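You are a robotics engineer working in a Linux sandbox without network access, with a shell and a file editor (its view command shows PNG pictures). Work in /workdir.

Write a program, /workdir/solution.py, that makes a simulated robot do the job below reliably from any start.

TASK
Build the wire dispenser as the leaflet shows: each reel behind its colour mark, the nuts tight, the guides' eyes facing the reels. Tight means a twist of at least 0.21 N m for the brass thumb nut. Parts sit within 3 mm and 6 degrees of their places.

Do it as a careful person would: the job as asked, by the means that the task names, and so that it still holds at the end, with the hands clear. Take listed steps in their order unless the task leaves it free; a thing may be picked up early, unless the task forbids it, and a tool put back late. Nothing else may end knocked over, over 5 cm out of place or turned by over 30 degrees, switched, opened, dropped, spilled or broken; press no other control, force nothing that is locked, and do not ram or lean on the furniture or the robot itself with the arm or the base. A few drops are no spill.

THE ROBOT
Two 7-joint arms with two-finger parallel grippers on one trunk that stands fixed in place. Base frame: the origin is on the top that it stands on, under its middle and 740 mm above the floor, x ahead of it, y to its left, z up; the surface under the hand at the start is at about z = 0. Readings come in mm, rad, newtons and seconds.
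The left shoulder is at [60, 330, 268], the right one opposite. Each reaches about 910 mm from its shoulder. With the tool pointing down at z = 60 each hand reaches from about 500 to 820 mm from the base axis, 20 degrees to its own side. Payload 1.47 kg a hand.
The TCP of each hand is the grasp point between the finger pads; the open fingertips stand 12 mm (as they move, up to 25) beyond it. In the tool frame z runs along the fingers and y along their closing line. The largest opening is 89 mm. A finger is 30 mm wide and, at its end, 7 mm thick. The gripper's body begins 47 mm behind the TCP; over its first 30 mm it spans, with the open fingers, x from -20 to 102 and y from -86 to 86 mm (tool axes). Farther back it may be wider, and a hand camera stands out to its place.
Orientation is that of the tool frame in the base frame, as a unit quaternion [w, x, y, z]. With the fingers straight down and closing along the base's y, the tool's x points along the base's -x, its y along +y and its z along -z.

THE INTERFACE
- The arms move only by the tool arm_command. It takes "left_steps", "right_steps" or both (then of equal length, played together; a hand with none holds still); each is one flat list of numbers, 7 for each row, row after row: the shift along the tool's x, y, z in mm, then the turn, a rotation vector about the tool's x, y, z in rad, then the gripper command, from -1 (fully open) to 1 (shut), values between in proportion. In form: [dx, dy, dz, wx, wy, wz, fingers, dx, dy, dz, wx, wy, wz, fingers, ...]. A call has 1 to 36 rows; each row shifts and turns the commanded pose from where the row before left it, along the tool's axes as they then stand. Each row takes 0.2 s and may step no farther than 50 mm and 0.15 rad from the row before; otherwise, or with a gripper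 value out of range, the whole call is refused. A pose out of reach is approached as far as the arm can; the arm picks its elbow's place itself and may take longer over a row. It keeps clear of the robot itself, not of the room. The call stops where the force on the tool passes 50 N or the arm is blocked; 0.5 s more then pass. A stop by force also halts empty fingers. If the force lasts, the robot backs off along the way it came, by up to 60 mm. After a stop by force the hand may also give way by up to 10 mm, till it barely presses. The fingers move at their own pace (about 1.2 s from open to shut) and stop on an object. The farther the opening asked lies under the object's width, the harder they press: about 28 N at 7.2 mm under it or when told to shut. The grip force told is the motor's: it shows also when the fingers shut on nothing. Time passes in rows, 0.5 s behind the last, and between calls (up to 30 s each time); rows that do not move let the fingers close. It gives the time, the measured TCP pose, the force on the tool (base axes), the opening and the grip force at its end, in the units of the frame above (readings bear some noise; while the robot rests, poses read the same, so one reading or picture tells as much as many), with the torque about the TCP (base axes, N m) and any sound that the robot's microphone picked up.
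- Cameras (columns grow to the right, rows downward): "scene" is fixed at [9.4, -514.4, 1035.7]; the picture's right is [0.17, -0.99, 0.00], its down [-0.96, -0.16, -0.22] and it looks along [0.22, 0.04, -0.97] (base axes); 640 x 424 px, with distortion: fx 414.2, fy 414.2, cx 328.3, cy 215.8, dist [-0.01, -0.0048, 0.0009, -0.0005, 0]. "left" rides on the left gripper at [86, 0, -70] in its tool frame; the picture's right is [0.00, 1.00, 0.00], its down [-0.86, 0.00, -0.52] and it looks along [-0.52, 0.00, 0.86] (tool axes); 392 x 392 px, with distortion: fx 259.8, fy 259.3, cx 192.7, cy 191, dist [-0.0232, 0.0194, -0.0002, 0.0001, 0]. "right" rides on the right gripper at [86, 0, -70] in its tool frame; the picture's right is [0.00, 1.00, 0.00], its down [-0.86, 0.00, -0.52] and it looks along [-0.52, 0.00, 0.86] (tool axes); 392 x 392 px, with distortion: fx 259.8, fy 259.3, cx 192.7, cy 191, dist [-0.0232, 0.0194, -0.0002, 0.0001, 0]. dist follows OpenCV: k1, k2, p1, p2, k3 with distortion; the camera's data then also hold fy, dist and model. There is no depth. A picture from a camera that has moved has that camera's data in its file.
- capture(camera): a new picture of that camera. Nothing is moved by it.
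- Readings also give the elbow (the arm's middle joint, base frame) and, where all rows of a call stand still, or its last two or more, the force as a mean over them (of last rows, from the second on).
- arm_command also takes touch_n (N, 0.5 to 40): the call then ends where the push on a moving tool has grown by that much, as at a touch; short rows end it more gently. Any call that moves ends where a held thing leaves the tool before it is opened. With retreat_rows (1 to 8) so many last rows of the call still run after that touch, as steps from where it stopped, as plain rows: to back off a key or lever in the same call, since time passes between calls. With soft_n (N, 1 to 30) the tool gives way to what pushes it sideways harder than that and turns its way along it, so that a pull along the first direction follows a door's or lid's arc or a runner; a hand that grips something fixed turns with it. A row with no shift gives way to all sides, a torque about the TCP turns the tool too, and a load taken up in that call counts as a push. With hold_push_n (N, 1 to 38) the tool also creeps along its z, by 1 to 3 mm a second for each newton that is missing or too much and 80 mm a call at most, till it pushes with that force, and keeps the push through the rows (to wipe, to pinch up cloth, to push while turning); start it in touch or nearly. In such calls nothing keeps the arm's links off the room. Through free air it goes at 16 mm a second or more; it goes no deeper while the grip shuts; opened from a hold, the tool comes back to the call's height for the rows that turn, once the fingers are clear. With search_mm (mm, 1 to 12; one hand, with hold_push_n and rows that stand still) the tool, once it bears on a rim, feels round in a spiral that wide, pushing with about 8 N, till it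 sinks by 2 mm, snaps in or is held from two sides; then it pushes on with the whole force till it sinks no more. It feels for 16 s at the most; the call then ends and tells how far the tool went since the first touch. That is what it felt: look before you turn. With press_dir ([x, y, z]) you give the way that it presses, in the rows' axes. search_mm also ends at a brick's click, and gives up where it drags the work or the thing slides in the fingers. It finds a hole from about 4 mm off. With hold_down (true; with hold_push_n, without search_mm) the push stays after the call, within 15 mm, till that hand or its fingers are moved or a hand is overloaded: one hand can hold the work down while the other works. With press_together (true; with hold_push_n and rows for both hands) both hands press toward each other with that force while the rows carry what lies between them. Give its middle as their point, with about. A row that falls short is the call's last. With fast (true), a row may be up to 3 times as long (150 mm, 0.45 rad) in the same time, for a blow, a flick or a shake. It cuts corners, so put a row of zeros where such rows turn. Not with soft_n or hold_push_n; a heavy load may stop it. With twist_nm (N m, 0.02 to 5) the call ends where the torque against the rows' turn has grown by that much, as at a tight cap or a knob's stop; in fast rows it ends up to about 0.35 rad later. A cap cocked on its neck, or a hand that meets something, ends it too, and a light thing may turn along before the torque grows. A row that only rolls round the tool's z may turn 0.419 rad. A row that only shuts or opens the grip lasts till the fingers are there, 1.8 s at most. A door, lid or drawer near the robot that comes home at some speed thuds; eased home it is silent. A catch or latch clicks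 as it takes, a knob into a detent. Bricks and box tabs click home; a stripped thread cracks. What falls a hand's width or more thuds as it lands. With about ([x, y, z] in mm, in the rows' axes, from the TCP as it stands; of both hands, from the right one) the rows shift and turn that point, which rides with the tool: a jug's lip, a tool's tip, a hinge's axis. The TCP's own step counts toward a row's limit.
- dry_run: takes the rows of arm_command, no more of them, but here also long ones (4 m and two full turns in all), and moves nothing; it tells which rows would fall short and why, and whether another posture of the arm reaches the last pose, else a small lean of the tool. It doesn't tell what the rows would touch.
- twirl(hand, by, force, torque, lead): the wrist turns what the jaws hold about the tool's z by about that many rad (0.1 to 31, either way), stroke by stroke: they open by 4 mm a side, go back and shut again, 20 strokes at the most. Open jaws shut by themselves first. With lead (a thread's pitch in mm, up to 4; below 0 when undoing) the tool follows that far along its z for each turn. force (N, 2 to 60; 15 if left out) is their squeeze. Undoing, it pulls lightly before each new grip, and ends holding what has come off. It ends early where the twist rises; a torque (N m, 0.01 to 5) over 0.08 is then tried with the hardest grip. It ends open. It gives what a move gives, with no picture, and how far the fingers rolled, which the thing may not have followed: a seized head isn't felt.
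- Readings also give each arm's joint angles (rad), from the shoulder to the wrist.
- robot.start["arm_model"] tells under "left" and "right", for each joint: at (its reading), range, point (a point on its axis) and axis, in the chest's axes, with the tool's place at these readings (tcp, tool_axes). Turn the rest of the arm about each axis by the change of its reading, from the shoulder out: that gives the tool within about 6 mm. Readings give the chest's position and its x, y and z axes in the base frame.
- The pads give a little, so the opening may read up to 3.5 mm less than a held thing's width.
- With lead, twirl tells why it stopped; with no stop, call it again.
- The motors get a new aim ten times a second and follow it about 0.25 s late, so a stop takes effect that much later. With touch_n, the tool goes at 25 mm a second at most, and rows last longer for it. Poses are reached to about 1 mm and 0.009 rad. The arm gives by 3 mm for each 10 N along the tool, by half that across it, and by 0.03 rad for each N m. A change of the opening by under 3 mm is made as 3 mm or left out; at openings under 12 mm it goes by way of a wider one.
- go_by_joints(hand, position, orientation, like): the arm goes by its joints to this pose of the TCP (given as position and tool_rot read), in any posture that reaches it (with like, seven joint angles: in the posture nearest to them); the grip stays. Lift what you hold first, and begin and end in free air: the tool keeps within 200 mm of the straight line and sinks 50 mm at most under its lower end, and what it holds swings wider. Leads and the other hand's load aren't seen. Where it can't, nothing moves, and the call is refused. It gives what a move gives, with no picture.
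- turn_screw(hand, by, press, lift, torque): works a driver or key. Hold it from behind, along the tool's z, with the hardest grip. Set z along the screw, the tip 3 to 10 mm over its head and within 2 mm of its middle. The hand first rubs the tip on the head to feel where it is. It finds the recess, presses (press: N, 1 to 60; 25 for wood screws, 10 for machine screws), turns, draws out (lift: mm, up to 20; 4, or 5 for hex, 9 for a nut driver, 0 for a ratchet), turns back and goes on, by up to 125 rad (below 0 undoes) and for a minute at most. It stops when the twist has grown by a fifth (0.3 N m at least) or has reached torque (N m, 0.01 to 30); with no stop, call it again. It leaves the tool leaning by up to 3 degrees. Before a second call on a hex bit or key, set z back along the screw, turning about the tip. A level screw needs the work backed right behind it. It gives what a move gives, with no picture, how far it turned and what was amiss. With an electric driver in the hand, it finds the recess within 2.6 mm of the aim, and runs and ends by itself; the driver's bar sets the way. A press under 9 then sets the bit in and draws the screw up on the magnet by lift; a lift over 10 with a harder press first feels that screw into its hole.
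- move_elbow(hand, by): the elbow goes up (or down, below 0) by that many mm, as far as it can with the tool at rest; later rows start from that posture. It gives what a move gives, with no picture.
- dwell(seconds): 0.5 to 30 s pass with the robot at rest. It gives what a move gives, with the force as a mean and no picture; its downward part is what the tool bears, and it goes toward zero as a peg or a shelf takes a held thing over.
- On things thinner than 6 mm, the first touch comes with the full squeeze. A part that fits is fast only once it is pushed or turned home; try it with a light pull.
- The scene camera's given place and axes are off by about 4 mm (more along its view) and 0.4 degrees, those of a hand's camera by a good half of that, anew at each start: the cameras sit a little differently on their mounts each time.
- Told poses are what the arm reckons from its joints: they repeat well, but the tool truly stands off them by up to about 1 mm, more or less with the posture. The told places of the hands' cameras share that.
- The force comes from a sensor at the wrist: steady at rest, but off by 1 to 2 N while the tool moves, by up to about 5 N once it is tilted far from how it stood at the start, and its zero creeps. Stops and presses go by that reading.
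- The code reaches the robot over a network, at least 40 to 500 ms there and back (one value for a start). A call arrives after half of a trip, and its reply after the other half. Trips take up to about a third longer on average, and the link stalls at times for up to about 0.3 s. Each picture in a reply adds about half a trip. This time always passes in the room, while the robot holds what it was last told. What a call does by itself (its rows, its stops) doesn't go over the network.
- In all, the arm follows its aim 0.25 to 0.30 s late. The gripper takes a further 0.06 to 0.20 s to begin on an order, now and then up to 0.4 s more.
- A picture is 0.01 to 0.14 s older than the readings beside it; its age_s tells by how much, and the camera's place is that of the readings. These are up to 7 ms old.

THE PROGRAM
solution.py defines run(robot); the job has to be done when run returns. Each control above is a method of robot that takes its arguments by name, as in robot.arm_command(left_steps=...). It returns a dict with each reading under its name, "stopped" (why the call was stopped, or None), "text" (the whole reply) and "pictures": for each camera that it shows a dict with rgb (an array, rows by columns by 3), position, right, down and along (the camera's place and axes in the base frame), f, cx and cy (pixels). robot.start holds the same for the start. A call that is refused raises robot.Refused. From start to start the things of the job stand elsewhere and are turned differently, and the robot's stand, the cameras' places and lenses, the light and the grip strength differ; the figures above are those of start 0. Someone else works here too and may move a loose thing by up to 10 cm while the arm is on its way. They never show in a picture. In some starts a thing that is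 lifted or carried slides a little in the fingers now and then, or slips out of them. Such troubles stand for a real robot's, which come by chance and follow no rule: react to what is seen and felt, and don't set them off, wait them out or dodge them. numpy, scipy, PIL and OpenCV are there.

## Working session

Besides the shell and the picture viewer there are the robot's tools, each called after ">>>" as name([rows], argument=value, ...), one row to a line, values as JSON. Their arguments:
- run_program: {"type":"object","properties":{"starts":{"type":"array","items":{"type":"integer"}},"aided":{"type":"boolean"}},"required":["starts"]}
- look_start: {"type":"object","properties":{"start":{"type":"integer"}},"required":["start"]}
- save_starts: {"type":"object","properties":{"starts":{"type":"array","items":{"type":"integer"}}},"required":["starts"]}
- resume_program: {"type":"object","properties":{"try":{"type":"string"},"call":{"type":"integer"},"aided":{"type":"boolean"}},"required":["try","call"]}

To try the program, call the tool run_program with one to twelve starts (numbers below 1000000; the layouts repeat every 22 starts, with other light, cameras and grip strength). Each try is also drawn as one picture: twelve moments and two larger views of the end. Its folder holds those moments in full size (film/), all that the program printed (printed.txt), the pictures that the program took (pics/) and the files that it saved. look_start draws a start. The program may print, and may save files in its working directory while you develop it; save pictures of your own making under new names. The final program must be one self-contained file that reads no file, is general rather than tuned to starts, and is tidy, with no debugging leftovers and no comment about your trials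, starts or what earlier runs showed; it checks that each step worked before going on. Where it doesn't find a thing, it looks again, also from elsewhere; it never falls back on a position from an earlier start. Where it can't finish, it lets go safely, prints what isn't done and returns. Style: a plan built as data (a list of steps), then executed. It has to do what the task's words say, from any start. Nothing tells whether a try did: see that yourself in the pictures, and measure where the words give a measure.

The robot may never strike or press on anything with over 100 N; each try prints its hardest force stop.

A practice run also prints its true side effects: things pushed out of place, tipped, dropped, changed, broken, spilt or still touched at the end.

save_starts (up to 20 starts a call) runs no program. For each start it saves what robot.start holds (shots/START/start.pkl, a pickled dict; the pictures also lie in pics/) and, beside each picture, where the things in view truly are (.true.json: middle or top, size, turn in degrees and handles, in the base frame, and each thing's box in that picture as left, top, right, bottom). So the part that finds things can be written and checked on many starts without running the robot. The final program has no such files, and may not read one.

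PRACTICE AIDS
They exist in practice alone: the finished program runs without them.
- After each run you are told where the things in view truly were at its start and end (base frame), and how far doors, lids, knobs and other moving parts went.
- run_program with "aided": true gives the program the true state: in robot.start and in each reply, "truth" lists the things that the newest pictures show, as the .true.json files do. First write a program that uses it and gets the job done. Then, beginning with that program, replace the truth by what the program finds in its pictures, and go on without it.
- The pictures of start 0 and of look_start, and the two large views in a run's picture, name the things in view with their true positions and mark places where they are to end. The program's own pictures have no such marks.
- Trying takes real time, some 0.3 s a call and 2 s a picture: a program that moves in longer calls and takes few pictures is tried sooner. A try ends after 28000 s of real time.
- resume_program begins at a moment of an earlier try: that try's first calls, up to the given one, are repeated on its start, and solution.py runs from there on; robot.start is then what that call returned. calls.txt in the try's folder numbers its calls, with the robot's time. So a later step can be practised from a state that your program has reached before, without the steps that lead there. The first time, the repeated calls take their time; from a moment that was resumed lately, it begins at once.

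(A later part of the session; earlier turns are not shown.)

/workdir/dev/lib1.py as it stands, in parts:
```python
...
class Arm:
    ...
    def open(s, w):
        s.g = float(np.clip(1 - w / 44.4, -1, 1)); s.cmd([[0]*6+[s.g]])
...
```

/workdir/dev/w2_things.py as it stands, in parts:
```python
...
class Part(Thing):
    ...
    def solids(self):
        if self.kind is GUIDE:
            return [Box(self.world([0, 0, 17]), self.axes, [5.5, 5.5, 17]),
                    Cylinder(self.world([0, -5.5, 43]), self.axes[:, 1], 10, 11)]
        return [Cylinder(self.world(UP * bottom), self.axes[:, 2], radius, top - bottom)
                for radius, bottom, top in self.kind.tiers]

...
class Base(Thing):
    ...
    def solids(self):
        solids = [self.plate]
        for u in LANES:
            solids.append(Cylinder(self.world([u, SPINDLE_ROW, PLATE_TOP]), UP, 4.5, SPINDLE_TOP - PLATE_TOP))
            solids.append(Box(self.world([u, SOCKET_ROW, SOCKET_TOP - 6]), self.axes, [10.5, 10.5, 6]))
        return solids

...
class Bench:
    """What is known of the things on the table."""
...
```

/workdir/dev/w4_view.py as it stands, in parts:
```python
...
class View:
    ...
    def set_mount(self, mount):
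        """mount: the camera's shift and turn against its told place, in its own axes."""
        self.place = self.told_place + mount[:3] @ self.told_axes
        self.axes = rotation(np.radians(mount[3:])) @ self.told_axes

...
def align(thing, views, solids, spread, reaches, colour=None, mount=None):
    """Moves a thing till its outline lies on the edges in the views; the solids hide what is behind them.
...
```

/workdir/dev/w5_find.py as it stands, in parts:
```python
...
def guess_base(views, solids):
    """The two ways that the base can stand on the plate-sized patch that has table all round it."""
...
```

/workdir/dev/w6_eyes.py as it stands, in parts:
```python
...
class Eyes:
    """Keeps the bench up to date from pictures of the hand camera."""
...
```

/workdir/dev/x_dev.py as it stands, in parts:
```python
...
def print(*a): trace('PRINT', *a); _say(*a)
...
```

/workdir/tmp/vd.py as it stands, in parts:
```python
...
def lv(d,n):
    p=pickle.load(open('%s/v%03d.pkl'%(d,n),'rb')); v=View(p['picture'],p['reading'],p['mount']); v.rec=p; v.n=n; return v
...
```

```bash
cd /workdir && cat dev/w5_find.py dev/w6_eyes.py
```

```text
# ---------------------------------------------------------------- finding things

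CELL = 3.0
TABLE_EDGE = -30.0      # the table ends a little behind this x
TABLE = np.stack(np.meshgrid(np.arange(-60, 720, CELL), np.arange(-900, 90, CELL), [0], indexing='ij'), -1)[:, :, 0]


def lattice(*counts):
    """Points a cell apart round the origin, so many to each side along x, y and z."""
    return CELL * np.stack(np.meshgrid(*(np.arange(-count, count + 1) for count in counts), indexing='ij'), -1)


def share(views, colour, points, solids=(), unseen=0.0):
    """How much of a colour the views show at each point of a grid."""
    rows = points.reshape(len(points), -1, 3)
    total, count = np.full(rows.shape[:2], 0.3 * unseen), np.full(rows.shape[:2], 0.3)
    for view in views:
        values = view.likeness(colour, rows)
        seen = view.sees(rows, solids) & np.isfinite(values)
        total += np.where(seen, values, 0)
        count += seen
    return (total / count).astype(np.float32).reshape(points.shape[:-1])


def guess_base(views, solids):
    """The two ways that the base can stand on the plate-sized patch that has table all round it."""
    table = share(views, 'table', TABLE + UP * PLATE_TOP, solids, unseen=0.5)
    window = lattice(52, 52, 0)[:, :, 0]
    guesses = []
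    for yaw in range(0, 180, 2):
        beyond = (np.abs(window @ turned(yaw))[..., :2] - [125, 60]).max(-1)
        inside, around = beyond < 0, (beyond > 0) & (beyond < 15)
        score = cv2.filter2D(table, -1, around / around.sum() - inside / inside.sum())
        guesses.append((score.max(), yaw, TABLE.reshape(-1, 3)[score.argmax()]))
    _, yaw, foot = max(guesses, key=lambda guess: guess[0])
    return [Base(foot, turned(yaw + turn)) for turn in (0, 180)]


def read_marks(base, views):
    """Each lane's colour."""
    def likeness(lane, colour):
        mark = base.mark(lane)
        points = mark.middle + np.outer(np.arange(-15, 16, 3), base.axes[:, 0])
        return np.median(np.concatenate([
            view.colours[colour][tuple(view.project(points[view.sees(points, base.solids()[1:])]).astype(int).T[::-1])]
            for view in views]))

    return max(itertools.permutations(REELS), key=lambda order: sum(map(likeness, range(3), order)))


def find_leaflet(views, solids):
    """The big white sheet that leans back from its lower edge, as a list of one solid or none."""
    white = ndimage.binary_opening(share(views, 'table', TABLE, solids, unseen=1.0) < 0.4, iterations=8)
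    labels, count = ndimage.label(white)
    patches = [TABLE[labels == label, :2] for label in range(1, count + 1)]
    if not patches:
        return []
    patch = max(patches, key=lambda cells: len(cells) * (cells[:, 0].mean() > 400))

    def front(yaw):
        depth, along = (patch @ turned(yaw)[:2, :2]).T
        return depth.min(), along[depth < depth.min() + 12]

    yaw = max(range(-45, 46), key=lambda yaw: len(front(yaw)[1]))
    depth, along = front(yaw)
    axes = turned(yaw) @ rotation([0, math.radians(25), 0])
    edge = turned(yaw) @ [depth - CELL, (along.min() + along.max()) / 2, 0]
    return [Box(edge + axes @ [10, 0, 150], axes, [10, np.ptp(along) / 2 + 30, 150])]


def spots(views, kind, heights, plate):
    """Points at these heights where a patch of a kind's colour and about its size shows, the clearest first."""
    size = kind.radius / CELL
    points = TABLE[:, :, None] + np.outer(heights, UP)
    shown = share(views, kind.colour, points)
    near, wide = (ndimage.gaussian_filter(shown, (spread * size, spread * size, 0)) for spread in (0.5, 1.3))
    borne = (points[..., 2] < kind.height) | (plate.distance(TABLE) < 20)[..., None]
    score = (near - wide) * borne * (points[..., 0] > TABLE_EDGE)
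    peaks = (score == ndimage.maximum_filter(score, (round(2 * size),) * 2 + (2 * len(heights),))) & (score > 0.1)
    return points[peaks][np.argsort(-score[peaks])][:12]


def quality_of(found):
    return found[1]


def rated(guess, views, solids, spread, reaches):
    """A guess aligned with the views, and how well it matches them. The sides of a lying guide show no colour."""
    colour = None if guess.kind is GUIDE and guess.tilt > 20 else guess.kind.colour
    part, support = align(guess, views, solids, spread, reaches, colour)
    return part, math.sqrt(max(0.0, match(part, views, solids)) * support)


def standing(kind, spot, views, solids):
    """A part that stands at a spot as the kit was laid out."""
    if kind is GUIDE:
        guesses = [Part(raised(spot, RACK_FLOOR), turned(yaw), kind) for yaw in (0, 45, 90, 135)]
    else:
        guesses = [Part(raised(spot, 0), np.eye(3), kind)]
    spread = (6, 6, 0, 0, 0, 30 * (kind is GUIDE))
    return max((rated(guess, views, solids, spread, (6, 4, 3, 2, 2)) for guess in guesses), key=quality_of)


def best_place(part, points, shown):
    """A part shifted to where a grid shows its colour on its upper faces and not round them, and how well.

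    Places where it rests on the table or on the plate count for more.
    """
    cells = lattice(*[round(part.kind.height / 2 / CELL) + 7] * 3)
    depth = np.min([solid.distance(part.middle + cells) for solid in part.solids()], axis=0)
    upper = (depth < 0.5) & (np.roll(depth, -1, axis=2) >= 0.5)
    around = (depth > 2.5) & (depth < 7) & ndimage.binary_dilation(upper, iterations=3)
    score = signal.fftconvolve(shown, np.flip(upper / upper.sum() - around / around.sum()), 'same')
    lowest = points[..., 2] - part.middle[2] + part.lowest
    score += 0.15 * (np.minimum(np.abs(lowest), np.abs(lowest - PLATE_TOP)) < 2) - (lowest < -2)
    return part.moved(points.reshape(-1, 3)[score.argmax()] - part.middle), score.max()


def fallen(kind, spot, views, solids, plate):
    """A part that rests near a spot in any way; one that would stick in something, or float, counts for less."""
    points = raised(spot, max(spot[2], 30)) + lattice(16, 16, 14)
    shown = share(views, kind.colour, points, solids, unseen=0.4)
    ways = itertools.product((0, 65, 85, 105), (0, 90)) if kind is GUIDE else [(tilt, 0) for tilt in range(0, 181, 30)]
    found = []
    for (tilt, roll), side in itertools.product(ways, (0, 180)):
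        guesses = [Part(np.zeros(3), turned(side + yaw) @ rotation([math.radians(tilt), 0, 0]) @ turned(roll), kind)
                   for yaw in range(0, 180, 45 if tilt in (0, 180) else 15 if kind is GUIDE else 30)]
        guess, _ = max((best_place(guess, points, shown) for guess in guesses), key=quality_of)
        level = side and tilt in (0, 180)
        spread = (4, 4, 0, 0, 0, 15) if level else (4, 4, 4, 15, 15, 15)
        part, quality = rated(squared(guess) if level else guess, views, solids, spread, (6, 5, 4, 3, 2, 2))
        gap = min(part.lowest, clearance(part.hull, [plate] + solids * (kind is not GUIDE or part.tilt > 20)))
        found.append((part, quality - 0.1 * max(0.0, -gap - 1.5) - 0.02 * np.clip(gap - 2, 0, 5)))
    part, quality = max(found, key=quality_of)
    return squared(part), quality


def squared(part):
    """A part that is nearly upright made quite so, and stood on what is under it. A reel has no upper end."""
    if part.kind in REELS.values() and part.tilt > 90:
        part = Part(part.world(UP * part.kind.height), part.axes * [1, -1, -1], part.kind)
    if part.tilt < 6:
        part = Part(part.middle - UP * part.kind.height / 2, turned(part.yaw), part.kind)
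    floor = 0 if part.lowest < 2.5 else PLATE_TOP if abs(part.lowest - PLATE_TOP) < 2.5 else part.lowest
    return part.moved(UP * (floor - part.lowest))


# ---------------------------------------------------------------- the eyes

STATIONS = [[(310, -690, 280, 0, -15), (330, -560, 280, 0, -15), (340, -430, 280, 0, -15),
             (335, -290, 280, 0, -15), (320, -140, 280, 0, -15)],
            [(220, -90, 280, 70, -15), (300, -230, 260, 90, -10), (310, -400, 260, 90, -10),
             (300, -480, 260, -90, -10), (250, -620, 260, -90, -15), (130, -680, 280, -90, -15)]]
ALL_ROUND = (80, 0, -90, -170)      # sides for the camera, counted from the one that faces away from the column
CLEAR = 0.55                        # a part that matches the pictures this well is taken to be there


class Eyes:
    """Keeps the bench up to date from pictures of the hand camera."""

    def __init__(self, arm, bench):
        self.arm, self.bench = arm, bench
        self.mount = np.zeros(6)
        self.column = [Cylinder(arm.column, UP, 66, 15), Cylinder(arm.column, UP, 48, 330)]

    def look(self):
        return View(self.arm.robot.capture(camera='right')['pictures']['right'], self.arm.reading, self.mount)

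    def look_round(self, point, turns):
        """Views from about over a point, with the camera on several sides of it."""
        arm, side = self.arm, bearing(point - self.arm.column)
        places = [arm.column + max(arm.radius(point) - back, INNER_RADIUS + 10) * heading(side) for back in (0, 40, 80)]
        return [self.look() for turn in turns
                if any(arm.travel(np.r_[place[:2], CRUISE, side + turn, 0]) for place in places)]

    def screens(self, but=None):
        """All that may hide something: everything but the plate."""
        return self.column + self.bench.solids(but)[1:]

    def sifted(self, kind, views, but=None):
        """The views with a kind's colour left unknown where other things show it."""
        alike = self.column + self.bench.alike(kind.colour, but)
        return [view.without(kind.colour, alike, self.bench.base.plate) for view in views]

    def survey(self):
        """Finds the base and all loose parts; looks from more places where something is missing."""
        arm, bench, views = self.arm, self.bench, []
        find = functools.partial(self.find_strays, visited=[]) if bench.marks else self.find_laid_out
        if arm.flipped:
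            arm.take_posture(False)
        for stations in STATIONS:
            views += [self.look() for pose in stations if arm.travel(np.array(pose, float))]
            if not self.search_base(views):
                continue
            if not bench.marks or stations is not STATIONS[0]:
                views += self.look_round(bench.base.foot, ALL_ROUND)
            if not bench.marks:
                self.calibrate(views)
                bench.marks = read_marks(bench.base, views)
                bench.leaflet = arm.tall = find_leaflet(views, self.column + bench.base.solids())
            bench.loose = [part for part in bench.loose if self.confirm(part, views, 1)]
            for kind in KIT:
                if bench.missing(kind):
                    find(kind, views)
            if not any(map(bench.missing, KIT)):
                return
        if not bench.marks:
            raise Trouble('the base is not to be seen')

    def search_base(self, views):
        """Finds the base wherever it stands; False where the views do not show it."""
        def aligned(guess):
            screens = self.column + replace(self.bench, base=guess).solids()[1:]
            return align(guess, views, screens, (8, 8, 0, 0, 0, 4), (9, 7, 5, 4, 3, 2))

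        guesses = guess_base(views, self.column) + ([self.bench.base] if self.bench.base else [])
        base, support = max(map(aligned, guesses), key=quality_of)
        if support > 0.5:
            self.bench.base = base
        return support > 0.5

    def calibrate(self, views):
        """Works out how the camera sits on the hand from the base as seen from all sides."""
        spread = (5, 5, 0, 0, 0, 2, 3, 3, 4, 0.3, 0.3, 0.3)
        self.bench.base, _ = align(self.bench.base, views, self.screens(), spread, (7, 5, 3, 2, 2), mount=self.mount)

    def find_laid_out(self, kind, views):
        """Adds the parts of a kind that stand as the kit was laid out to the bench."""
        bench, views = self.bench, self.sifted(kind, views)
        places = spots(views, kind, [kind.height - 3], bench.base.plate)
        found = [standing(kind, spot, views, self.screens()) for spot in places]
        for part, quality in sorted(found, key=quality_of, reverse=True):
            if bench.missing(kind) and quality > CLEAR and clearance(part.middle[None], self.screens()) > 4:
                bench.loose.append(part)
                if kind is GUIDE:
                    bench.rack += [Box(raised(part.foot, half[2]), part.axes, half) for half in RACK_BLOCKS]

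    def find_strays(self, kind, views, visited):
        """Looks closely at the likeliest places, not yet visited, of a part that was moved or has fallen."""
        heights, most = kind.radius / 2 + np.array([0, 12, 25, 50, 75]), len(visited) + 4
        for spot in spots(self.sifted(kind, views), kind, heights, self.bench.base.plate):
            fresh = all(other is not kind or apart(spot, place) > 40 for other, place in visited)
            if self.bench.missing(kind) and fresh and len(visited) < most:
                visited.append((kind, spot))
                self.examine(kind, spot)

    def examine(self, kind, spot):
        """Looks at a spot from all round and adds the part that rests there to the bench; returns it, or None."""
        views = self.sifted(kind, self.look_round(spot, (110, 35, -35, -110)))
        part, quality = fallen(kind, spot, views, self.screens(), self.bench.base.plate)
        if len(views) < 2 or quality < CLEAR:
            return None
        self.bench.loose.append(part)
        return part

    def confirm(self, part, views, leeway):
        """Corrects the place of a loose part, which may be off by about leeway; False where it is not there."""
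        turn = 2 * leeway * (part.kind is GUIDE or 10 < part.tilt < 170)
        seen, quality = rated(part, self.sifted(part.kind, views, part), self.screens(but=part),
                              (leeway, leeway, 0, 0, 0, turn), [*range(2 * leeway, 2, -1), 2, 2])
        if quality > CLEAR:
            part.foot, part.axes = seen.foot, seen.axes
        return quality > CLEAR

    def find_base(self, view, leeway, held=None):
        """Corrects the base's place, which may be off by about leeway; False where it is not there."""
        screens = self.screens() + (self.in_hand(held).solids() if held else [])
        base, support = align(self.bench.base, [view], screens, (leeway, leeway, 0, 0, 0, leeway / 3),
                              [*range(round(1.5 * leeway), 2, -1), 2, 2])
        if support > 0.6:
            self.bench.base = base
        return support > 0.6

    def in_hand(self, held):
        return held.moved(self.arm.position, self.arm.axes)

    def find_held(self, held, view):
        """Corrects how far a round part has slid down in the fingers; False where it lies otherwise."""
        part = self.in_hand(held)
        score, slide = max((sharpness(part.moved(-UP * slide), view), slide) for slide in np.arange(-6, 16, 0.5))
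        if abs(slide) > 2:
            held.foot = held.foot - slide * UP @ self.arm.axes
        return score > 2.6

    def shows(self, kind, lane, lift=0.0):
        """Whether a fitted part is seen at its place, or lift over it, from here or else from another side."""
        def there(view):
            self.find_base(view, 2)
            views, screens = [view.without(kind.colour, [], self.bench.base.plate)], self.screens(but=(kind, lane))
            part, support = align(self.bench.base.seat(kind, lane).moved(UP * lift), views, screens,
                                  (0.7, 0.7, 1.5, 0, 0, 0), (2, 2))
            return support > 0.48 and match(part, views, screens) > 0.2

        place = self.bench.base.seat(kind, lane).foot
        if apart(self.arm.position, place) < 40 and there(self.look()):
            return True
        return any(there(view) for view in self.look_round(place, (0, 45)))
```

```bash
cd /workdir && cat dev/w7_job.py; cat tmp/t27.py tmp/tr.sh tmp/vd.py dev/x_dev.py
```

```text
# ---------------------------------------------------------------- grips

GAP = 8.0                                           # between each open finger and a part
NARROW_GAP = 4.5                                    # the same where a part has fallen
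LEANS = (-60, -55, -45, -30, -15, 0, 15, 30, 35)    # as far as the hand can lean with its fingertips at the table
PADS = ((12, 0), (6, 0), (4, 6), (4, -6), (3, 11.5), (3, -11.5))    # points of a pad: from its tip, from its middle


@dataclass
class Grip:
    """A pose of the hand, the opening of the fingers on the way there, and how much speaks against it."""
    pose: np.ndarray
    opening: float
    cost: float = 0.0


def standing_grips(part):
    """Grips on a standing part, with the lowest corner of the fingertips at its kind's height."""
    kind = part.kind
    azimuths = part.yaw + np.array([0, 180]) if kind is GUIDE else np.arange(0, 360, 15)
    for lean, azimuth in itertools.product((0, 12, 24), azimuths):
        corner = min(9.0, lean / 2)
        anchor = part.foot + UP * (kind.tips + (15 - corner) * math.sin(math.radians(lean)))
        place = anchor - tool_axes(azimuth, lean) @ [corner, 0, fingertip(kind.width)]
        yield Grip(np.r_[place, azimuth, lean], kind.width + 2 * GAP, 0.3 * lean)


def fallen_grips(part):
    """Grips across the axis or by the ends of a part that rests in any way; the cheapest turn it upright soonest."""
    anchors = [part.bulk.middle] + [part.world(UP * z) for z in (22, 8) if part.kind is GUIDE]
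    azimuths = (bearing(part.axes[:, 2]) if part.tilt > 1 else part.yaw) + np.arange(0, 360, 15)
    floor = PLATE_TOP * (part.lowest > PLATE_TOP - 3)
    for anchor, azimuth in itertools.product(anchors, azimuths):
        closing = heading(azimuth + 90)
        askew = abs(wrap(math.degrees(math.asin(np.clip(closing @ part.axes[:, 2], -1, 1))), 90))
        extent = (part.hull - anchor) @ closing
        middle, width = anchor + closing * (extent.min() + extent.max()) / 2, np.ptp(extent)
        for lean, (depth, aside) in itertools.product(LEANS if askew < 20 else (), PADS):
            axes = tool_axes(azimuth, lean)
            pose = np.r_[middle - axes @ [aside, 0, fingertip(width) - depth], azimuth, lean]
            lift = max(0.0, floor + 0.7 - hand_at(pose, width)[:, 2].min())
            if lift < 2.5:
                pose[2] += lift
                cost, _ = resting(part.moved(-pose[:3] @ axes, axes.T), width)
                yield Grip(pose, width + 2 * NARROW_GAP, cost + askew / 2 - depth / 3 + lift + abs(lean) / 20)


def lowest(points, lean):
    """The height over the TCP of the lowest of some points that ride with the tool."""
    return (points @ tool_axes(0, lean)[2]).min()


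def upright_lean(held):
    """The lean of the hand at which a held part stands upright."""
    return math.degrees(math.atan2(-held.axes[0, 2], -held.axes[2, 2]))


def resting(held, width):
    """The lean of the hand at which a held part is best set down, and before it what speaks against that.

    It counts the quarter turns that are left to upright, and the height that the part is let go at.
    """
    if abs(held.axes[1, 2]) > 0.7:
        return 20.0, 0.0
    ways = []
    for turns in (-1, 0, 1, 2):
        lean = wrap(upright_lean(held) + 90 * turns)
        if LEANS[0] - 2 < lean < LEANS[-1] + 2:
            fall = max(0.0, lowest(held.hull, lean) - lowest(hand_points(round(width)), lean))
            turns = abs(turns) % (2 if held.kind in REELS.values() else 4)
            ways.append((20 * turns + fall * (8 if held.kind is GUIDE and not turns else 0.5), lean))
    return min(ways)


def holding(held, foot, azimuth):
    """The pose that stands a held part upright with its foot there."""
    lean = upright_lean(held)
    return np.r_[foot - tool_axes(azimuth, lean) @ held.foot, azimuth, lean]


# ---------------------------------------------------------------- the job

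ROOM = 1.5              # between the hand and what it is not to touch
SOCKET_RADIUS = 141.0   # a guide can be put into a socket this far from the column
TORQUE = 0.34           # N m, on a nut
ATTEMPTS = 6


class Job:
    def __init__(self, robot):
        self.arm, self.bench = Arm(robot), Bench()
        self.eyes = Eyes(self.arm, self.bench)
        self.held = None        # the part in the fingers, in the tool's frame
        self.width = 0.0        # what it measures between them
        self.tried = []         # the poses at which fallen parts were gripped

    def room(self, grip, solids):
        """How far the hand stays from the solids, the table and the arm's column as it comes down to a grip."""
        points = hand_at(grip.pose, grip.opening)
        points = np.vstack([points, points[points[:, 2] < 30] + 15 * UP])
        column = np.linalg.norm(points[:, :2] - self.arm.column[:2], axis=1).min() - COLUMN_ROOM
        return min(clearance(points, solids, 10.0), column + 2) if min(column + 0.5, points[:, 2].min()) > 0 else -np.inf

    def go_over(self, grips, solids, flipped=None, least=ROOM):
        """Goes above the best of the grips that leave the least room and are in reach, and returns that grip."""
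        def cost(grip):
            _, turn, joint = self.arm.swing_to(grip.pose)
            return grip.cost + max(0, abs(joint) - 115) / 10 + abs(turn) / 90

        grips = [replace(grip, cost=grip.cost - room + 15 * max(0.0, ROOM - room))
                 for grip in grips if (room := self.room(grip, solids)) > least]
        for _ in self.arm.postures(self.arm.must_flip(grips[0].pose) or flipped) if grips else ():
            tried = {}
            for grip in sorted(grips, key=cost):
                azimuths = tried.setdefault(round(grip.pose[4]), set())
                if len(azimuths) < 5 and round(grip.pose[3]) not in azimuths:
                    azimuths.add(round(grip.pose[3]))
                    if self.arm.travel(raised(grip.pose, CRUISE), [grip.pose]):
                        return grip
        raise NoRoom('no room for the hand')

    def come_down(self, grip):
        """Lowers the open fingers to a grip, feeling for anything in their way."""
        if self.arm.move(grip.pose, touch_n=6):
            self.arm.settle(grip.pose)
        elif self.arm.position[2] > grip.pose[2] + 3:
            raise Trouble('the fingers met something on their way down')

    def seize(self, part, grip, least, most):
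        """Grips a loose part, whose width has to lie between least and most, and lifts it."""
        arm = self.arm
        self.come_down(grip)
        arm.grip(0)
        if not least < arm.opening < most:
            arm.grip(grip.opening)
            raise Trouble('the fingers did not close on the %s' % part.kind.name)
        self.bench.loose.remove(part)
        self.held, self.width = part.moved(-arm.position @ arm.axes, arm.axes.T), arm.opening
        self.held.foot[1] -= (self.held.hull[:, 1].min() + self.held.hull[:, 1].max()) / 2
        arm.move(raised(grip.pose, grip.pose[2] + 20), step=10)
        arm.rise()

    def take(self, part, flipped):
        """Takes a standing part, looking on the way down that it is still there; False where it is hemmed in."""
        self.arm.grip(OPEN)
        try:
            grip = self.go_over(standing_grips(part), self.bench.solids(but=part), flipped)
        except NoRoom:
            return False
        for _ in range(2):
            if not self.eyes.confirm(part, [self.eyes.look()], 3):
                raise Trouble('the %s is not where it was' % part.kind.name)
            grip = min(standing_grips(part), key=lambda other: np.abs(wrap(other.pose[3:] - grip.pose[3:])).sum())
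            self.arm.grip(grip.opening)
            self.arm.settle(raised(grip.pose, grip.pose[2] + 45))
        self.seize(part, grip, part.kind.width - 8.5, part.kind.width + 2.5)
        return True

    def pick_up(self, part):
        """Takes a part however it rests, brushing past other things if need be, by a grip not tried before."""
        grips = [replace(grip, cost=grip.cost + 30 * sum(np.abs(wrap(grip.pose - pose)).max() < 14 for pose in self.tried))
                 for grip in fallen_grips(part)]
        grip = self.go_over(grips, self.bench.solids(but=part), least=-0.9)
        self.tried.append(grip.pose)
        self.arm.grip(grip.opening)
        self.arm.settle(raised(grip.pose, grip.pose[2] + 45))
        self.seize(part, grip, 4, grip.opening - NARROW_GAP)

    def holds(self):
        return self.held is not None and self.arm.opening > max(3, self.width - 8.5)

    def let_go(self):
        self.arm.grip(self.width + 2 * GAP)
        self.held = None
        self.arm.rise()

    def put_down(self):
        """Sets the held part on a free place, as near to upright as the hand can turn it; returns where.

        A part that has to lie is laid square to the arm's reach, where the hand can lean both ways along it.
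        """
        arm, held, solids = self.arm, self.held, self.bench.solids()
        places = [arm.column + radius * heading(side) for radius in (290, 340, 390) for side in range(-65, 41, 7)]
        places.sort(key=lambda place: -clearance(place[None], solids, 200.0))
        _, lean = resting(held, self.width)
        z = max(0.7 - lowest(hand_points(round(self.width)), lean), -2 - lowest(held.hull, lean))
        grips = []
        for (rank, place), turn in itertools.product(enumerate(places[:6]), range(0, 360, 30)):
            side = bearing(place - arm.column)
            axes = tool_axes(side + turn, lean)
            cost = rank + 10 * abs(heading(side) @ axes @ held.axes[:, 2]) + 5 * abs(heading(side) @ axes[:, 2])
            grips.append(Grip(np.r_[(place - axes @ held.middle)[:2], z, side + turn, lean], self.width + 2 * GAP, cost))
        pose = self.go_over(grips, solids).pose
        arm.move(raised(pose, z + 25))
        arm.move(pose, step=3, touch_n=3)
        spot = self.eyes.in_hand(held).middle
        self.let_go()
        return spot

    def choose(self, kind):
        """The loose part of a kind that has fallen, or else the one with most room round it."""
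        def urgency(part):
            room = clearance(part.middle[None], self.bench.solids(but=part), 60.0)
            return part.foot[2] > RACK_FLOOR + 1 or part.tilt > 1, room

        parts = [part for part in self.bench.loose if part.kind is kind]
        if not parts:
            raise Trouble('no %s is to be seen' % kind.name)
        return max(parts, key=urgency)

    def fetch(self, kind, flipped):
        """Takes a part of a kind; one that has fallen or is hemmed in is first stood on a free place."""
        part = self.choose(kind)
        for _ in range(5):
            if part.tilt < 1 and self.take(part, flipped):
                return
            self.pick_up(part)
            spot = self.put_down()
            self.arm.grip(OPEN)
            part = self.eyes.examine(kind, spot)
            if part is None:
                raise Trouble('the %s is not where it was set down' % kind.name)
        raise Trouble('the %s does not stand up' % kind.name)

    def aim(self, leeway):
        """Sees afresh where the base stands and how far the held part has slid."""
        view = self.eyes.look()
        if not self.holds():
            raise Slipped('the part has left the fingers')
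        if self.held.kind is not GUIDE and not self.eyes.find_held(self.held, view):
            raise Trouble('the %s lies askew in the fingers' % self.held.kind.name)
        return self.eyes.find_base(view, leeway, self.held)

    def put_in(self, lane):
        """Lowers the held part over its spindle, or into its socket, as far as the hand can follow."""
        arm, bench, kind = self.arm, self.bench, self.held.kind
        entry = SOCKET_TOP if kind is GUIDE else SPINDLE_TOP

        def at(height, turn):
            return holding(self.held, raised(bench.base.seat(kind, lane).foot, height), bench.base.yaw + turn)

        def goal():
            palm = hand_at(at(0, 0), 60)[np.abs(hand_points(60)[:, 1]) < 10, 2].min()
            seat = kind.seat + THREAD_LENGTH * (kind is NUT)
            return seat if kind is GUIDE else max(seat, SPINDLE_TOP + 4 - palm)

        place = bench.base.seat(kind, lane).foot
        grips = [Grip(at(goal(), turn), kind.width + 2 * GAP) for turn in range(0, 360, 180 if kind is GUIDE else 15)]
        solids = [solid for solid in bench.solids() if kind is GUIDE or apart(solid.middle, place) > 1]
        turn = self.go_over(grips, solids).pose[3] - bench.base.yaw
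        if not self.aim(3):
            raise Trouble('the base is not where it was')
        arm.settle(at(entry + 16, turn))
        self.aim(1)
        arm.settle(at(entry + 16, turn))
        low, bears = at(goal(), turn), goal() < kind.seat + 0.1 or kind is NUT
        if arm.move(at(entry + 3, turn), touch_n=5):
            arm.settle(at(entry + 3, turn))
            arm.move(raised(low, low[2] - 2 * bears), touch_n=5)
        for _ in range(3):
            if arm.position[2] - low[2] < 2:
                return
            if not bears:
                arm.rise(low[2] + 80)
            found = arm.feel_in(7, 4)
            if kind is GUIDE and found and apart(arm.position, low) < 4:
                return
            if kind is not GUIDE:
                self.aim(1)
                low = at(goal(), turn)
        if arm.position[2] - low[2] >= 2:
            raise Trouble('the %s does not go in' % kind.name)

    def empty_hand(self):
        self.arm.rise()
        if self.holds():
            self.put_down()
        self.held = None
        self.arm.grip(OPEN)

    def attempt(self, name, action, arguments):
        """Carries out a step of the plan, taking stock again after each trouble; False where it cannot be done."""
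        for count in range(ATTEMPTS):
            try:
                if count:
                    self.empty_hand()
                    self.eyes.survey()
                action(self, *arguments)
                return True
            except (Trouble, self.arm.robot.Refused) as trouble:
                print('%s: %s' % (name, trouble))
        return False

    # The steps of the plan.

    def get_ready(self):
        self.arm.park_other()
        self.arm.take_posture(False)
        self.eyes.survey()

    def mount(self, kind, lane):
        """Fetches a part, puts it in its place and looks that it is there."""
        near_column = self.arm.must_flip(self.bench.base.seat(kind, lane).foot)
        self.fetch(kind, near_column or (False if kind is NUT else None))
        try:
            self.put_in(lane)
        except Slipped:
            print('The %s has slipped out of the fingers.' % kind.name)
        self.let_go()
        self.bench.fitted.append((kind, lane))
        if not self.eyes.shows(kind, lane, THREAD_LENGTH * (kind is NUT)):
            self.bench.fitted.pop()
            raise Trouble('the %s is not in its place' % kind.name)

    def mount_reel(self, lane):
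        self.mount(REELS[self.bench.marks[lane]], lane)

    def reach_for(self, kind, lane, z, turns, flipped=None):
        """Brings the open fingers round a fitted part, with the TCP at z; returns the grip."""
        base, opening = self.bench.base, kind.width + 2 * GAP
        foot = base.seat(kind, lane).foot
        self.arm.grip(opening)
        grips = [Grip(np.r_[foot[:2], z, base.yaw + turn, 0], opening) for turn in turns]
        grip = self.go_over(grips, [solid for solid in self.bench.solids() if apart(solid.middle, foot) > 1], flipped)
        self.come_down(grip)
        return grip

    def tighten(self, lane):
        """Runs a nut down till two tries in a row end at the torque, and looks that it is down."""
        arm, stops = self.arm, 0
        if arm.flipped:
            arm.take_posture(False)
        grip = self.reach_for(NUT, lane, NUT.seat + 8.5 + fingertip(NUT.width), range(0, 360, 15), False)
        for _ in range(7):
            arm.settle(np.r_[grip.pose[:3], arm.pose[3], 0])
            arm.twirl(by=15.0, force=15, lead=THREAD_PITCH, torque=TORQUE)
            stops = stops + 1 if 'torque asked' in str(arm.reading['stopped']) else 0
            if stops > 1:
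                break
        arm.grip(grip.opening)
        arm.rise()
        if stops < 2 or not self.eyes.shows(NUT, lane):
            raise Trouble('the nut is not tight')

    def make_room(self):
        """Slides the base, by a reel, till the hand can get to all sockets past the arm's column."""
        arm, bench = self.arm, self.bench
        for _ in range(3):
            lane = min(range(3), key=lambda lane: arm.radius(bench.base.seat(GUIDE, lane).foot))
            socket, way = bench.base.seat(GUIDE, lane).foot, bench.base.axes[:, 1]
            if arm.radius(socket) >= SOCKET_RADIUS:
                return
            length = next(length for length in itertools.count() if arm.radius(socket + length * way) > SOCKET_RADIUS + 5)
            grip = self.reach_for(REELS[bench.marks[lane]], lane, 55, (0, 15, -15, 180, 165, 195))
            arm.grip(0)
            arm.move(np.r_[grip.pose[:3] + way * (length + 8), grip.pose[3:]], step=3)
            arm.settle(np.r_[arm.position[:2], grip.pose[2:]])
            arm.grip(grip.opening)
            arm.rise()
            arm.grip(OPEN)
            self.eyes.survey()


def each_lane(name, action, *arguments):
    return [('%s %d' % (name, lane + 1), action, (*arguments, lane)) for lane in range(3)]


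PLAN = [('find the kit', Job.get_ready, ()),
        *each_lane('brake hub', Job.mount, BRAKE),
        *each_lane('reel', Job.mount_reel),
        *each_lane('clamp hub', Job.mount, CLAMP),
        ('make room for the guides', Job.make_room, ()),
        *itertools.chain(*zip(each_lane('nut', Job.mount, NUT), each_lane('tighten nut', Job.tighten))),
        *each_lane('guide', Job.mount, GUIDE)]


def run(robot):
    job = Job(robot)
    for done, step in enumerate(PLAN):
        if not job.attempt(*step):
            job.attempt('let go', Job.empty_hand, ())
            print('Not done: %s.' % ', '.join(name for name, _, _ in PLAN[done:]))
            return
    print('The dispenser is built.')
import os; os.environ['MODS']='w0_head w1_geo w2_things w3_arm w4_view w5_find w6_eyes'
exec(open('/workdir/tmp/vd.py').read())
class A: column=np.array([60.,-330,0])
for d in sys.argv[1:]:
    V=[lv(d,n) for n in range(1,6)]
    for v in V: v.set_mount(np.zeros(6))
    e=Eyes(A,Bench()); out=''
    for g in guess_base(V,e.column):
        b,s=align(g,V,e.column+g.solids()[1:],(8,8,0,0,0,4),(9,7,5,4,3,2)); out+=' %s %.0f -> %s %.0f %.2f |'%(g.foot[:2],g.yaw,b.foot[:2],b.yaw,s)
    print(d[-11:],out,flush=True)
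#!/bin/bash
# tr.sh run_dir : the steps of a trace that had trouble
python - "$@" <<'P'
import sys,re
for d in sys.argv[1:]:
    print('#####',d)
    for sec in re.split(r'(?m)^(?===)',open(d+'/trace.txt').read()):
        if re.search(r'PRINT (?!The dispenser)|Traceback',sec):
            for l in sec.split('\n'):
                if re.match(r'\s+(find_held|find_base).*True|\s+search_base.*True|\s+confirm.*True|     yello|     white|     blue|     wire|     brake|     clamp|     brass',l) or not l.strip(): continue
                print(re.sub(r' +',' ',l)[:170])
P
# helpers for vNNN.pkl datasets
import os,sys,glob,re,pickle
os.environ['OMP_NUM_THREADS']='1'
for m in os.environ.get('MODS','w0_head w1_geo w2_things w3_arm w4_view w5_find').split(): exec(open('/workdir/dev/%s.py'%m).read())
from PIL import Image
np.set_printoptions(precision=1,suppress=True,linewidth=200)
KINDS = {k.name: k for k in KIT}
def lv(d,n):
    p=pickle.load(open('%s/v%03d.pkl'%(d,n),'rb')); v=View(p['picture'],p['reading'],p['mount']); v.rec=p; v.n=n; return v
def bench_of(v):
    p=v.rec; b=Bench(base=Base(p['base'][0],turned(p['base'][1])),marks=('yellow','white','blue'))
    b.fitted=[(KINDS[k],l) for k,l in p['fitted']]; b.loose=[Part(f,a,KINDS[k]) for k,f,a in p['loose']]; F=[Box(*f) for f in p.get('fixtures',[])]; b.marks=p.get('marks',b.marks); b.rack=[f for f in F if (f.half[0],f.half[1]) in ((27,15),(28,15.5),(10.5,10.5))]; b.leaflet=[f for f in F if f not in b.rack and f.half[2]>100]; b.junk=[f for f in F if f not in b.rack+b.leaflet]
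    return b
def save(ims,out,cols):
    ims=[np.clip(i if i.ndim==3 else np.dstack([i*255]*3),0,255).astype(np.uint8) for i in ims]
    H=max(i.shape[0] for i in ims);W=max(i.shape[1] for i in ims)
    ims=[np.pad(i,((0,H-i.shape[0]),(0,W-i.shape[1]),(0,0))) for i in ims]
    while len(ims)%cols: ims.append(ims[0]*0)
    Image.fromarray(np.vstack([np.hstack(ims[i:i+cols]) for i in range(0,len(ims),cols)])).save(out)
def drops():
    out=[]
    for f in sorted(glob.glob('/workdir/runs/021_*/drops.pkl')):
        for i,d in enumerate(pickle.load(open(f,'rb'))):
            t=d['truth']; d['dir']=os.path.dirname(f); d['id']='%s.%d'%(f.split('start')[1][:2],i)
            if t and (t['tilt']>3 or abs(t['foot_top_z'][0]-12*(t['foot_top_z'][0]>6))<1 and d['kind'] not in('wire guide','brake hub')): out.append(d)
    return out
def crop(v,centre,things=(),half=40,S=3,text=''):
    im=cv2.resize(np.pad(v.rgb,((200,200),(200,200),(0,0))),None,fx=S,fy=S,interpolation=cv2.INTER_CUBIC)
    for p,c in zip(things,((255,0,255),(0,255,255),(255,255,0))):
        o=p.edges(v)[0]
        for q in np.round((v.project(o)+200.5)*S-0.5).astype(int): cv2.circle(im,tuple(map(int,q)),1,c,-1)
    c=np.clip(v.project(np.array(centre,float))+200,half,790-half).astype(int)
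    im=np.ascontiguousarray(im[(c[1]-half)*S:(c[1]+half)*S,(c[0]-half)*S:(c[0]+half)*S])
    cv2.putText(im,text,(2,12),0,0.45,(0,255,255),1); return im


# ---- dev only: logging
import pickle, time, traceback
np.set_printoptions(precision=1, suppress=True, linewidth=200, floatmode='fixed', legacy='1.25')
_log = open('trace.txt', 'w')
_say = print
def trace(*a): _say(*a, file=_log, flush=True)
def print(*a): trace('PRINT', *a); _say(*a)
def short(x):
    if isinstance(x, Part): return '<%s %s tilt %.0f yaw %.0f>' % (x.kind.name, x.foot, x.tilt, x.yaw)
    if isinstance(x, Base): return '<base %s %.1f>' % (x.foot[:2], x.yaw)
    if isinstance(x, Kind): return x.name
    if isinstance(x, Grip): return '<%s open %.0f cost %.0f>' % (x.pose, x.opening, x.cost)
    if isinstance(x, View): return 'v%d' % x.n
    if isinstance(x, float): return '%.2f' % x
    if isinstance(x, list) and x and isinstance(x[0], (np.ndarray, Box, Cylinder, Grip)): return '.'
    if isinstance(x, (list, tuple)): return '[' + ' '.join(short(y) for y in x[:12]) + ']'
    if isinstance(x, (int, str, bool, np.ndarray, np.generic)) or x is None: return str(x)
    return '.'
class Spy:
    def __init__(s, robot): s.robot, s.start, s.Refused, s.n, s.truth, s.picture = robot, robot.start, robot.Refused, 0, None, None
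    def __getattr__(s, name):
        def call(**k):
            try: r = getattr(s.robot, name)(**k)
            except s.Refused as e: trace('   REFUSED', name, str(e)[:150]); raise
            s.n += 1
            if name == 'capture': s.truth, s.picture = r.get('truth'), r['pictures']['right']; return r
            if name == 'dry_run':
                if 'fall short' in r['text']: trace('   call', s.n, 'no reach', r['text'][:160].replace('\n', '|'))
                return r
            odd = [l for l in r['text'].split('\n') if not l.startswith(('left', 'right_', 'chest', 'clock', 'truth', 'right joints', 'strokes', 'every row'))]
            if odd: trace('   call', s.n, name, np.array(r['right_position']), ' | '.join(odd).replace('; the commanded pose', '#').split('#')[0][:170])
            return r
        return call
def logged(cls, name, after=lambda s, *a: ''):
    f = getattr(cls, name)
    def g(s, *a, **k):
        r = f(s, *a, **k)
        trace(' ', name, *[short(x) for x in a if short(x) != '.'][:3], '->', short(r), after(s, *a))
        return r
    setattr(cls, name, g)
_look, _count, _qual, _truth = Eyes.look, [0], [0], [None]
def look(s):
    v = _look(s); _count[0] += 1; v.n = _count[0]; b = s.bench; spy = s.arm.robot; _truth[0] = spy.truth
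    pickle.dump({'picture': spy.picture, 'reading': {k: x for k, x in s.arm.reading.items() if k not in ('pictures', 'truth')}, 'truth': spy.truth, 'mount': s.mount.copy(), 'call': spy.n,
                 'fixtures': [(f.middle, f.axes, f.half) for f in b.rack + b.leaflet], 'marks': b.marks, 'fitted': [(k.name, l) for k, l in b.fitted], 'base': b.base and (b.base.foot, b.base.yaw), 'loose': [(p.kind.name, p.foot, p.axes) for p in b.loose]}, open('v%03d.pkl' % v.n, 'wb'))
    return v
Eyes.look = look
_align, _match, _fallen, _spots = align, match, fallen, spots
_qual.append(0)
def align(*a, **k):
    r = _align(*a, **k); _qual[0] = r[1]; return r
def match(*a):
    r = _match(*a); _qual[1] = r; return r
def fallen(kind, spot, views, *a):
    r = _fallen(kind, spot, views, *a)
    T = [t for t in _truth[0] or [] if t['name'] == kind.name]
    t = min(T, key=lambda t: np.linalg.norm(t['centre'] - r[0].middle)) if T else None
    trace('    fallen', short(views), spot, short(r), t and 'TRUE off %s tilt %s' % (r[0].middle - t['centre'], t['tilt'])); return r
def spots(views, kind, heights, plate):
    r = _spots(views, kind, heights, plate)
    if len(heights) > 1: trace('    spots', kind.name, r.round().astype(int).tolist()[:5])
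    return r
_confirm = Eyes.confirm
def confirm(s, part, views, leeway):
    r = _confirm(s, part, views, leeway)
    if len(views) == 1 or not r: trace('  confirm', short(part), '->', r, 'v%d q %.2f %.2f' % (_count[0], *_qual))
    return r
Eyes.confirm = confirm
logged(Eyes, 'survey', lambda s: 'v%d %s mount %s %s\n     ' % (_count[0], short(s.bench.base), s.mount, s.bench.marks) + ' '.join('%s%s%s' % (p.kind.name[:5], p.foot.round().astype(int).tolist(), '' if p.tilt < 1 else 'TILT%.0f' % p.tilt) for p in s.bench.loose))
logged(Eyes, 'search_base', lambda s, *a: short(s.bench.base))
logged(Eyes, 'find_base', lambda s, *a: '%s q %.2f' % (short(s.bench.base), _qual[0]))
logged(Eyes, 'find_held'); logged(Eyes, 'shows', lambda s, *a: 'v%d q %.2f %.2f' % (_count[0], *_qual))
logged(Job, 'go_over', lambda s, *a: np.array(s.arm.reading['right_joint angles']))
logged(Job, 'seize', lambda s, *a: 'w %.1f' % s.arm.opening); logged(Job, 'put_down', lambda s: s.arm.pose); logged(Arm, 'take_posture'); logged(Arm, 'feel_in')
logged(Job, 'put_in', lambda s, *a: 'foot %s' % (s.eyes.in_hand(s.held).foot - s.bench.base.seat(s.held.kind, a[0]).foot))
_attempt, _run = Job.attempt, run
def attempt(s, name, *a):
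    trace('==', name, 't', s.arm.reading['clock'], 'call', s.arm.robot.n); return _attempt(s, name, *a)
Job.attempt = attempt
def run(robot):
    try: _run(Spy(robot))
    except Exception: trace(traceback.format_exc()); raise
```

```bash
cd /workdir && cat > tmp/t28.py <<'E'
import os; os.environ['MODS']='w0_head w1_geo w2_things w3_arm w4_view w5_find w6_eyes'
exec(open('/workdir/tmp/vd.py').read())
class A: column=np.array([60.,-330,0])
for d in sys.argv[1:]:
    V=[lv(d,n) for n in range(1,6)]
    e=Eyes(A,Bench()); out=''
    for v in V: v.set_mount(np.zeros(6))
    for g in guess_base(V,e.column):
        m=np.zeros(6)
        for v in V: v.set_mount(m)
        b0,s0=align(g,V,e.column+g.solids()[1:],(8,8,0,0,0,4),(9,7,5,4,3,2))
        b,s=align(g,V,e.column+g.solids()[1:],(8,8,0,0,0,4,3,3,4,0.3,0.3,0.3),(9,7,5,4,3,2),mount=m); out+=' %s %.0f %.2f -> %s %.0f %.2f %s|'%(b0.foot[:2],b0.yaw,s0,b.foot[:2],b.yaw,s,m)
    print(d[-11:],out,flush=True)
E
python tmp/t28.py runs/023_start* runs/022_start* runs/020_start*; grep -h -m1 "survey" runs/02[0-3]_start*/trace.txt | cut -c1-150
```

```text
023_start53  [ 206.2 -456.8] 88 0.42 -> [ 207.5 -457.2] 88 0.48 [-0.2 -0.2  1.8 -0.  -0.1 -0.3]| [ 206.5 -456.8] -92 0.80 -> [ 207.6 -457.3] -92 0.99 [-0.2 -0.2  1.6 -0.1 -0.2 -0.3]|
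023_start54  [ 239.2 -451.7] 82 0.39 -> [ 239.7 -452.1] 82 0.41 [ 0.1 -0.2  1.  -0.  -0.   0.1]| [ 239.3 -451.8] -98 0.98 -> [ 239.7 -452. ] -98 0.99 [ 0.1 -0.2  1.2  0.  -0.   0.1]|
023_start55  [ 232.6 -438.8] 87 0.29 -> [ 231.1 -440. ] 87 0.44 [-0.3  0.7 -6.9  0.  -0.2  0.2]| [ 233.7 -438.8] -93 0.61 -> [ 231.4 -440. ] -93 0.97 [-0.3  0.7 -7.   0.  -0.2  0.2]|
023_start56  [ 220.1 -439.4] 88 0.41 -> [ 220.4 -439.3] 88 0.44 [-0.3 -0.5  1.8  0.1 -0.  -0.2]| [ 220.4 -439.4] -92 0.88 -> [ 220.5 -439.1] -92 0.98 [-0.4 -0.5  1.9  0.1 -0.  -0.2]|
023_start57  [ 252.  -435.3] 88 0.43 -> [ 252.2 -435.9] 88 0.43 [-0.1 -0.1  0.7 -0.  -0.1 -0.1]| [ 252.  -435.1] -92 0.97 -> [ 252.5 -435.3] -92 0.99 [-0.1 -0.   0.7 -0.1 -0.  -0.1]|
023_start58  [ 227.2 -444. ] 93 0.25 -> [ 224.5 -445.1] 93 0.42 [-0.2  0.9 -9.   0.1 -0.1 -0.2]| [ 228.6 -443.9] -87 0.43 -> [ 224.5 -445.4] -87 1.00 [-0.2  0.9 -8.7  0.2 -0.2 -0.2]|
023_start59  [ 222.7 -457.7] 103 0.43 -> [ 222.6 -457.9] 103 0.43 [ 0.2 -0.2 -0.7  0.1  0.   0. ]| [ 222.9 -457.7] -77 1.00 -> [ 222.6 -457.7] -77 1.00 [ 0.2 -0.3 -0.6  0.1  0.   0. ]|
023_start60  [ 229.7 -446.9] 79 0.39 -> [ 229.1 -447.7] 79 0.41 [-0.1  0.1 -2.2  0.1 -0.1 -0.1]| [ 230.2 -446.9] -101 0.89 -> [ 229.3 -447.4] -101 1.00 [-0.1  0.1 -2.3  0.  -0.1 -0.1]|
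022_start44  [ 226.3 -461.9] 98 0.37 -> [ 225.7 -461.4] 98 0.39 [ 0.1  0.  -2.4  0.   0.1 -0.1]| [ 226.6 -461.8] -82 0.85 -> [ 225.6 -461.3] -82 0.99 [ 0.1 -0.  -2.2  0.1  0.1 -0.1]|
022_start45  [ 222.2 -465.9] 96 0.42 -> [ 222.3 -467. ] 96 0.47 [-0.2  0.3 -1.8 -0.1 -0.2  0.3]| [ 222.4 -465.8] -84 0.92 -> [ 222.3 -467.1] -84 1.00 [-0.2  0.3 -1.6 -0.1 -0.2  0.2]|
022_start46  [ 265.3 -465.2] 95 0.39 -> [ 265.2 -465.5] 95 0.42 [-0.1 -0.6  1.8  0.1 -0.   0.2]| [ 265.3 -465.2] -85 0.93 -> [ 265.2 -465.4] -85 0.99 [-0.  -0.6  1.9  0.1 -0.   0.1]|
022_start48  [ 209.7 -456.6] 100 0.47 -> [ 209.4 -455.1] 100 0.47 [ 0.1 -0.1  0.3  0.1  0.2 -0. ]| [ 209.8 -456.5] -80 0.99 -> [ 209.4 -454.7] -80 0.99 [ 0.2 -0.2  0.3  0.1  0.2 -0.1]|
022_start49  [ 220.7 -453. ] 91 0.40 -> [ 221.5 -451.7] 91 0.44 [ 0.2 -0.4  2.1 -0.   0.3 -0. ]| [ 220.7 -452.9] -89 0.91 -> [ 221.6 -450.8] -89 0.99 [ 0.3 -0.4  2.4  0.   0.4 -0. ]|
022_start50  [ 208.4 -453.4] 82 0.34 -> [ 209.1 -455.7] 82 0.39 [-0.4 -0.4  1.4  0.1 -0.3  0.4]| [ 208.9 -453.2] -98 0.75 -> [ 209.1 -456.2] -98 0.96 [-0.5 -0.4  1.6  0.1 -0.4  0.5]|
022_start51  [ 209.4 -445. ] 96 0.43 -> [ 209.6 -446.7] 96 0.43 [-0.4  0.  -0.4 -0.  -0.3  0.1]| [ 209.5 -444.8] -84 0.95 -> [ 209.5 -447.3] -84 0.97 [-0.5 -0.  -0.2 -0.  -0.4  0. ]|
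022_start52  [ 217.4 -444.8] 103 0.38 -> [ 218.5 -445.2] 102 0.40 [-0.2  0.3 -1.9 -0.2 -0.   0.2]| [ 217.5 -444.9] -78 0.93 -> [ 218.7 -445.1] -77 0.99 [-0.2  0.3 -2.  -0.2 -0.   0.2]|
020_start22  [ 225.4 -463.6] 98 0.41 -> [ 224.8 -464.3] 98 0.42 [ 0.1 -0.1 -2.2  0.1 -0.   0.2]| [ 225.9 -463.5] -82 0.86 -> [ 224.9 -464.8] -81 1.00 [ 0.  -0.1 -2.4  0.1 -0.1  0.2]|
020_start24  [ 262.2 -465.7] 95 0.44 -> [ 263.2 -466.1] 95 0.44 [-0.2 -0.4  1.5 -0.1 -0.1 -0.2]| [ 262.1 -465.9] -85 0.90 -> [ 263.2 -465.7] -85 0.99 [-0.1 -0.4  1.7 -0.1 -0.  -0.2]|
020_start29  [ 209.9 -447.2] 96 0.34 -> [ 209.6 -448.1] 96 0.38 [-0.2 -0.  -2.9 -0.  -0.1  0.1]| [ 210.2 -447.1] -84 0.83 -> [ 209.7 -447.9] -84 0.98 [-0.1  0.  -3.1 -0.  -0.1  0.1]|
  survey -> None v9 <base [ 226.7 -464.0] -81.5> mount [-1.0 -2.6 -2.8  0.2 -0.2  0.2] ('yellow', 'white', 'blue')
  survey -> None v9 <base [ 262.4 -465.9] -85.1> mount [ 0.3 -1.5  2.1  0.2  0.0 -0.2] ('yellow', 'white', 'blue')
  survey -> None v9 <base [ 208.0 -446.8] -84.2> mount [-0.9 -1.1 -2.4  0.4 -0.1  0.0] ('yellow', 'white', 'blue')
  survey -> None v9 <base [ 220.2 -446.7] -77.3> mount [ 0.8  1.0 -0.3  0.1 -0.2 -0.4] ('yellow', 'white', 'blue')
  survey -> None v9 <base [ 205.2 -454.6] -91.9> mount [ 1.5 -3.2 -1.9  0.3  0.2  0.0] ('yellow', 'white', 'blue')
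  survey -> None v9 <base [ 233.4 -438.1] -93.4> mount [ 0.4  0.3  1.5  0.2  0.0 -0.3] ('yellow', 'white', 'blue')
  survey -> None v9 <base [ 217.6 -441.8] -91.6> mount [-1.5  2.5  7.2  0.2 -0.1  0.0] ('yellow', 'white', 'blue')
  survey -> None v9 <base [ 224.5 -444.0] -86.8> mount [-0.5 -0.3  0.6 -0.1 -0.3 -0.0] ('yellow', 'white', 'blue')
  survey -> None v9 <base [ 222.4 -457.7] -77.1> mount [ 1.7  1.0 -2.5  0.1  0.1 -0.1] ('yellow', 'white', 'blue')
  survey -> None v9 <base [ 228.9 -447.5] -100.8> mount [ 1.4  0.6 -1.0  0.1  0.3  0.1] ('yellow', 'white', 'blue')
  survey -> None v9 <base [ 240.3 -468.6] -89.1> mount [ 0.4 -1.9  3.4  0.0 -0.0  0.3] ('yellow', 'white', 'blue')
  survey -> None v9 <base [ 246.5 -435.9] -93.6> mount [-0.3 -2.8  0.4  0.0 -0.2 -0.1] ('yellow', 'white', 'blue')
  survey -> None v9 <base [ 218.5 -443.1] -87.9> mount [ 3.2 -0.8  8.0 -0.1 -0.2  0.3] ('yellow', 'white', 'blue')
  survey -> None v9 <base [ 224.6 -464.8] -81.6> mount [ 3.9 -0.3 -2.5  0.2  0.1 -0.1] ('yellow', 'white', 'blue')
    self.eyes.survey()
  survey -> None v9 <base [ 263.1 -466.7] -85.1> mount [ 1.4 -1.0  2.6  0.5 -0.0  0.1] ('yellow', 'white', 'blue')
    self.eyes.survey()
    self.eyes.survey()
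    self.eyes.survey()
  survey -> None v9 <base [ 207.5 -446.3] -84.1> mount [-1.5 -0.9  0.7  0.4 -0.4  0.0] ('yellow', 'white', 'blue')
    self.eyes.survey()
  survey -> None v9 <base [ 206.1 -456.1] -91.8> mount [-1.3 -0.9  2.2  0.2 -0.1 -0.3] ('yellow', 'white', 'blue')
  survey -> None v9 <base [ 239.4 -453.0] -97.8> mount [ 1.1 -0.5  1.0  0.1 -0.0  0.1] ('yellow', 'white', 'blue')
  survey -> None v9 <base [ 232.8 -437.9] -93.3> mount [-3.1  0.6 -8.4 -0.2 -0.3  0.2] ('yellow', 'white', 'blue')
  survey -> None v9 <base [ 217.2 -441.7] -91.5> mount [ 2.0  1.6  2.5  0.2 -0.0 -0.2] ('yellow', 'white', 'blue')
  survey -> None v9 <base [ 250.3 -436.3] -92.4> mount [ 1.0 -0.5  1.8  0.3 -0.0 -0.1] ('yellow', 'white', 'blue')
  survey -> None v9 <base [ 222.8 -457.3] -77.1> mount [ 0.0 -1.1 -0.8  0.1  0.1  0.0] ('yellow', 'white', 'blue')
  survey -> None v9 <base [ 229.2 -448.0] -100.8> mount [ 0.4 -0.1 -2.3  0.1 -0.1 -0.1] ('yellow', 'white', 'blue')
```

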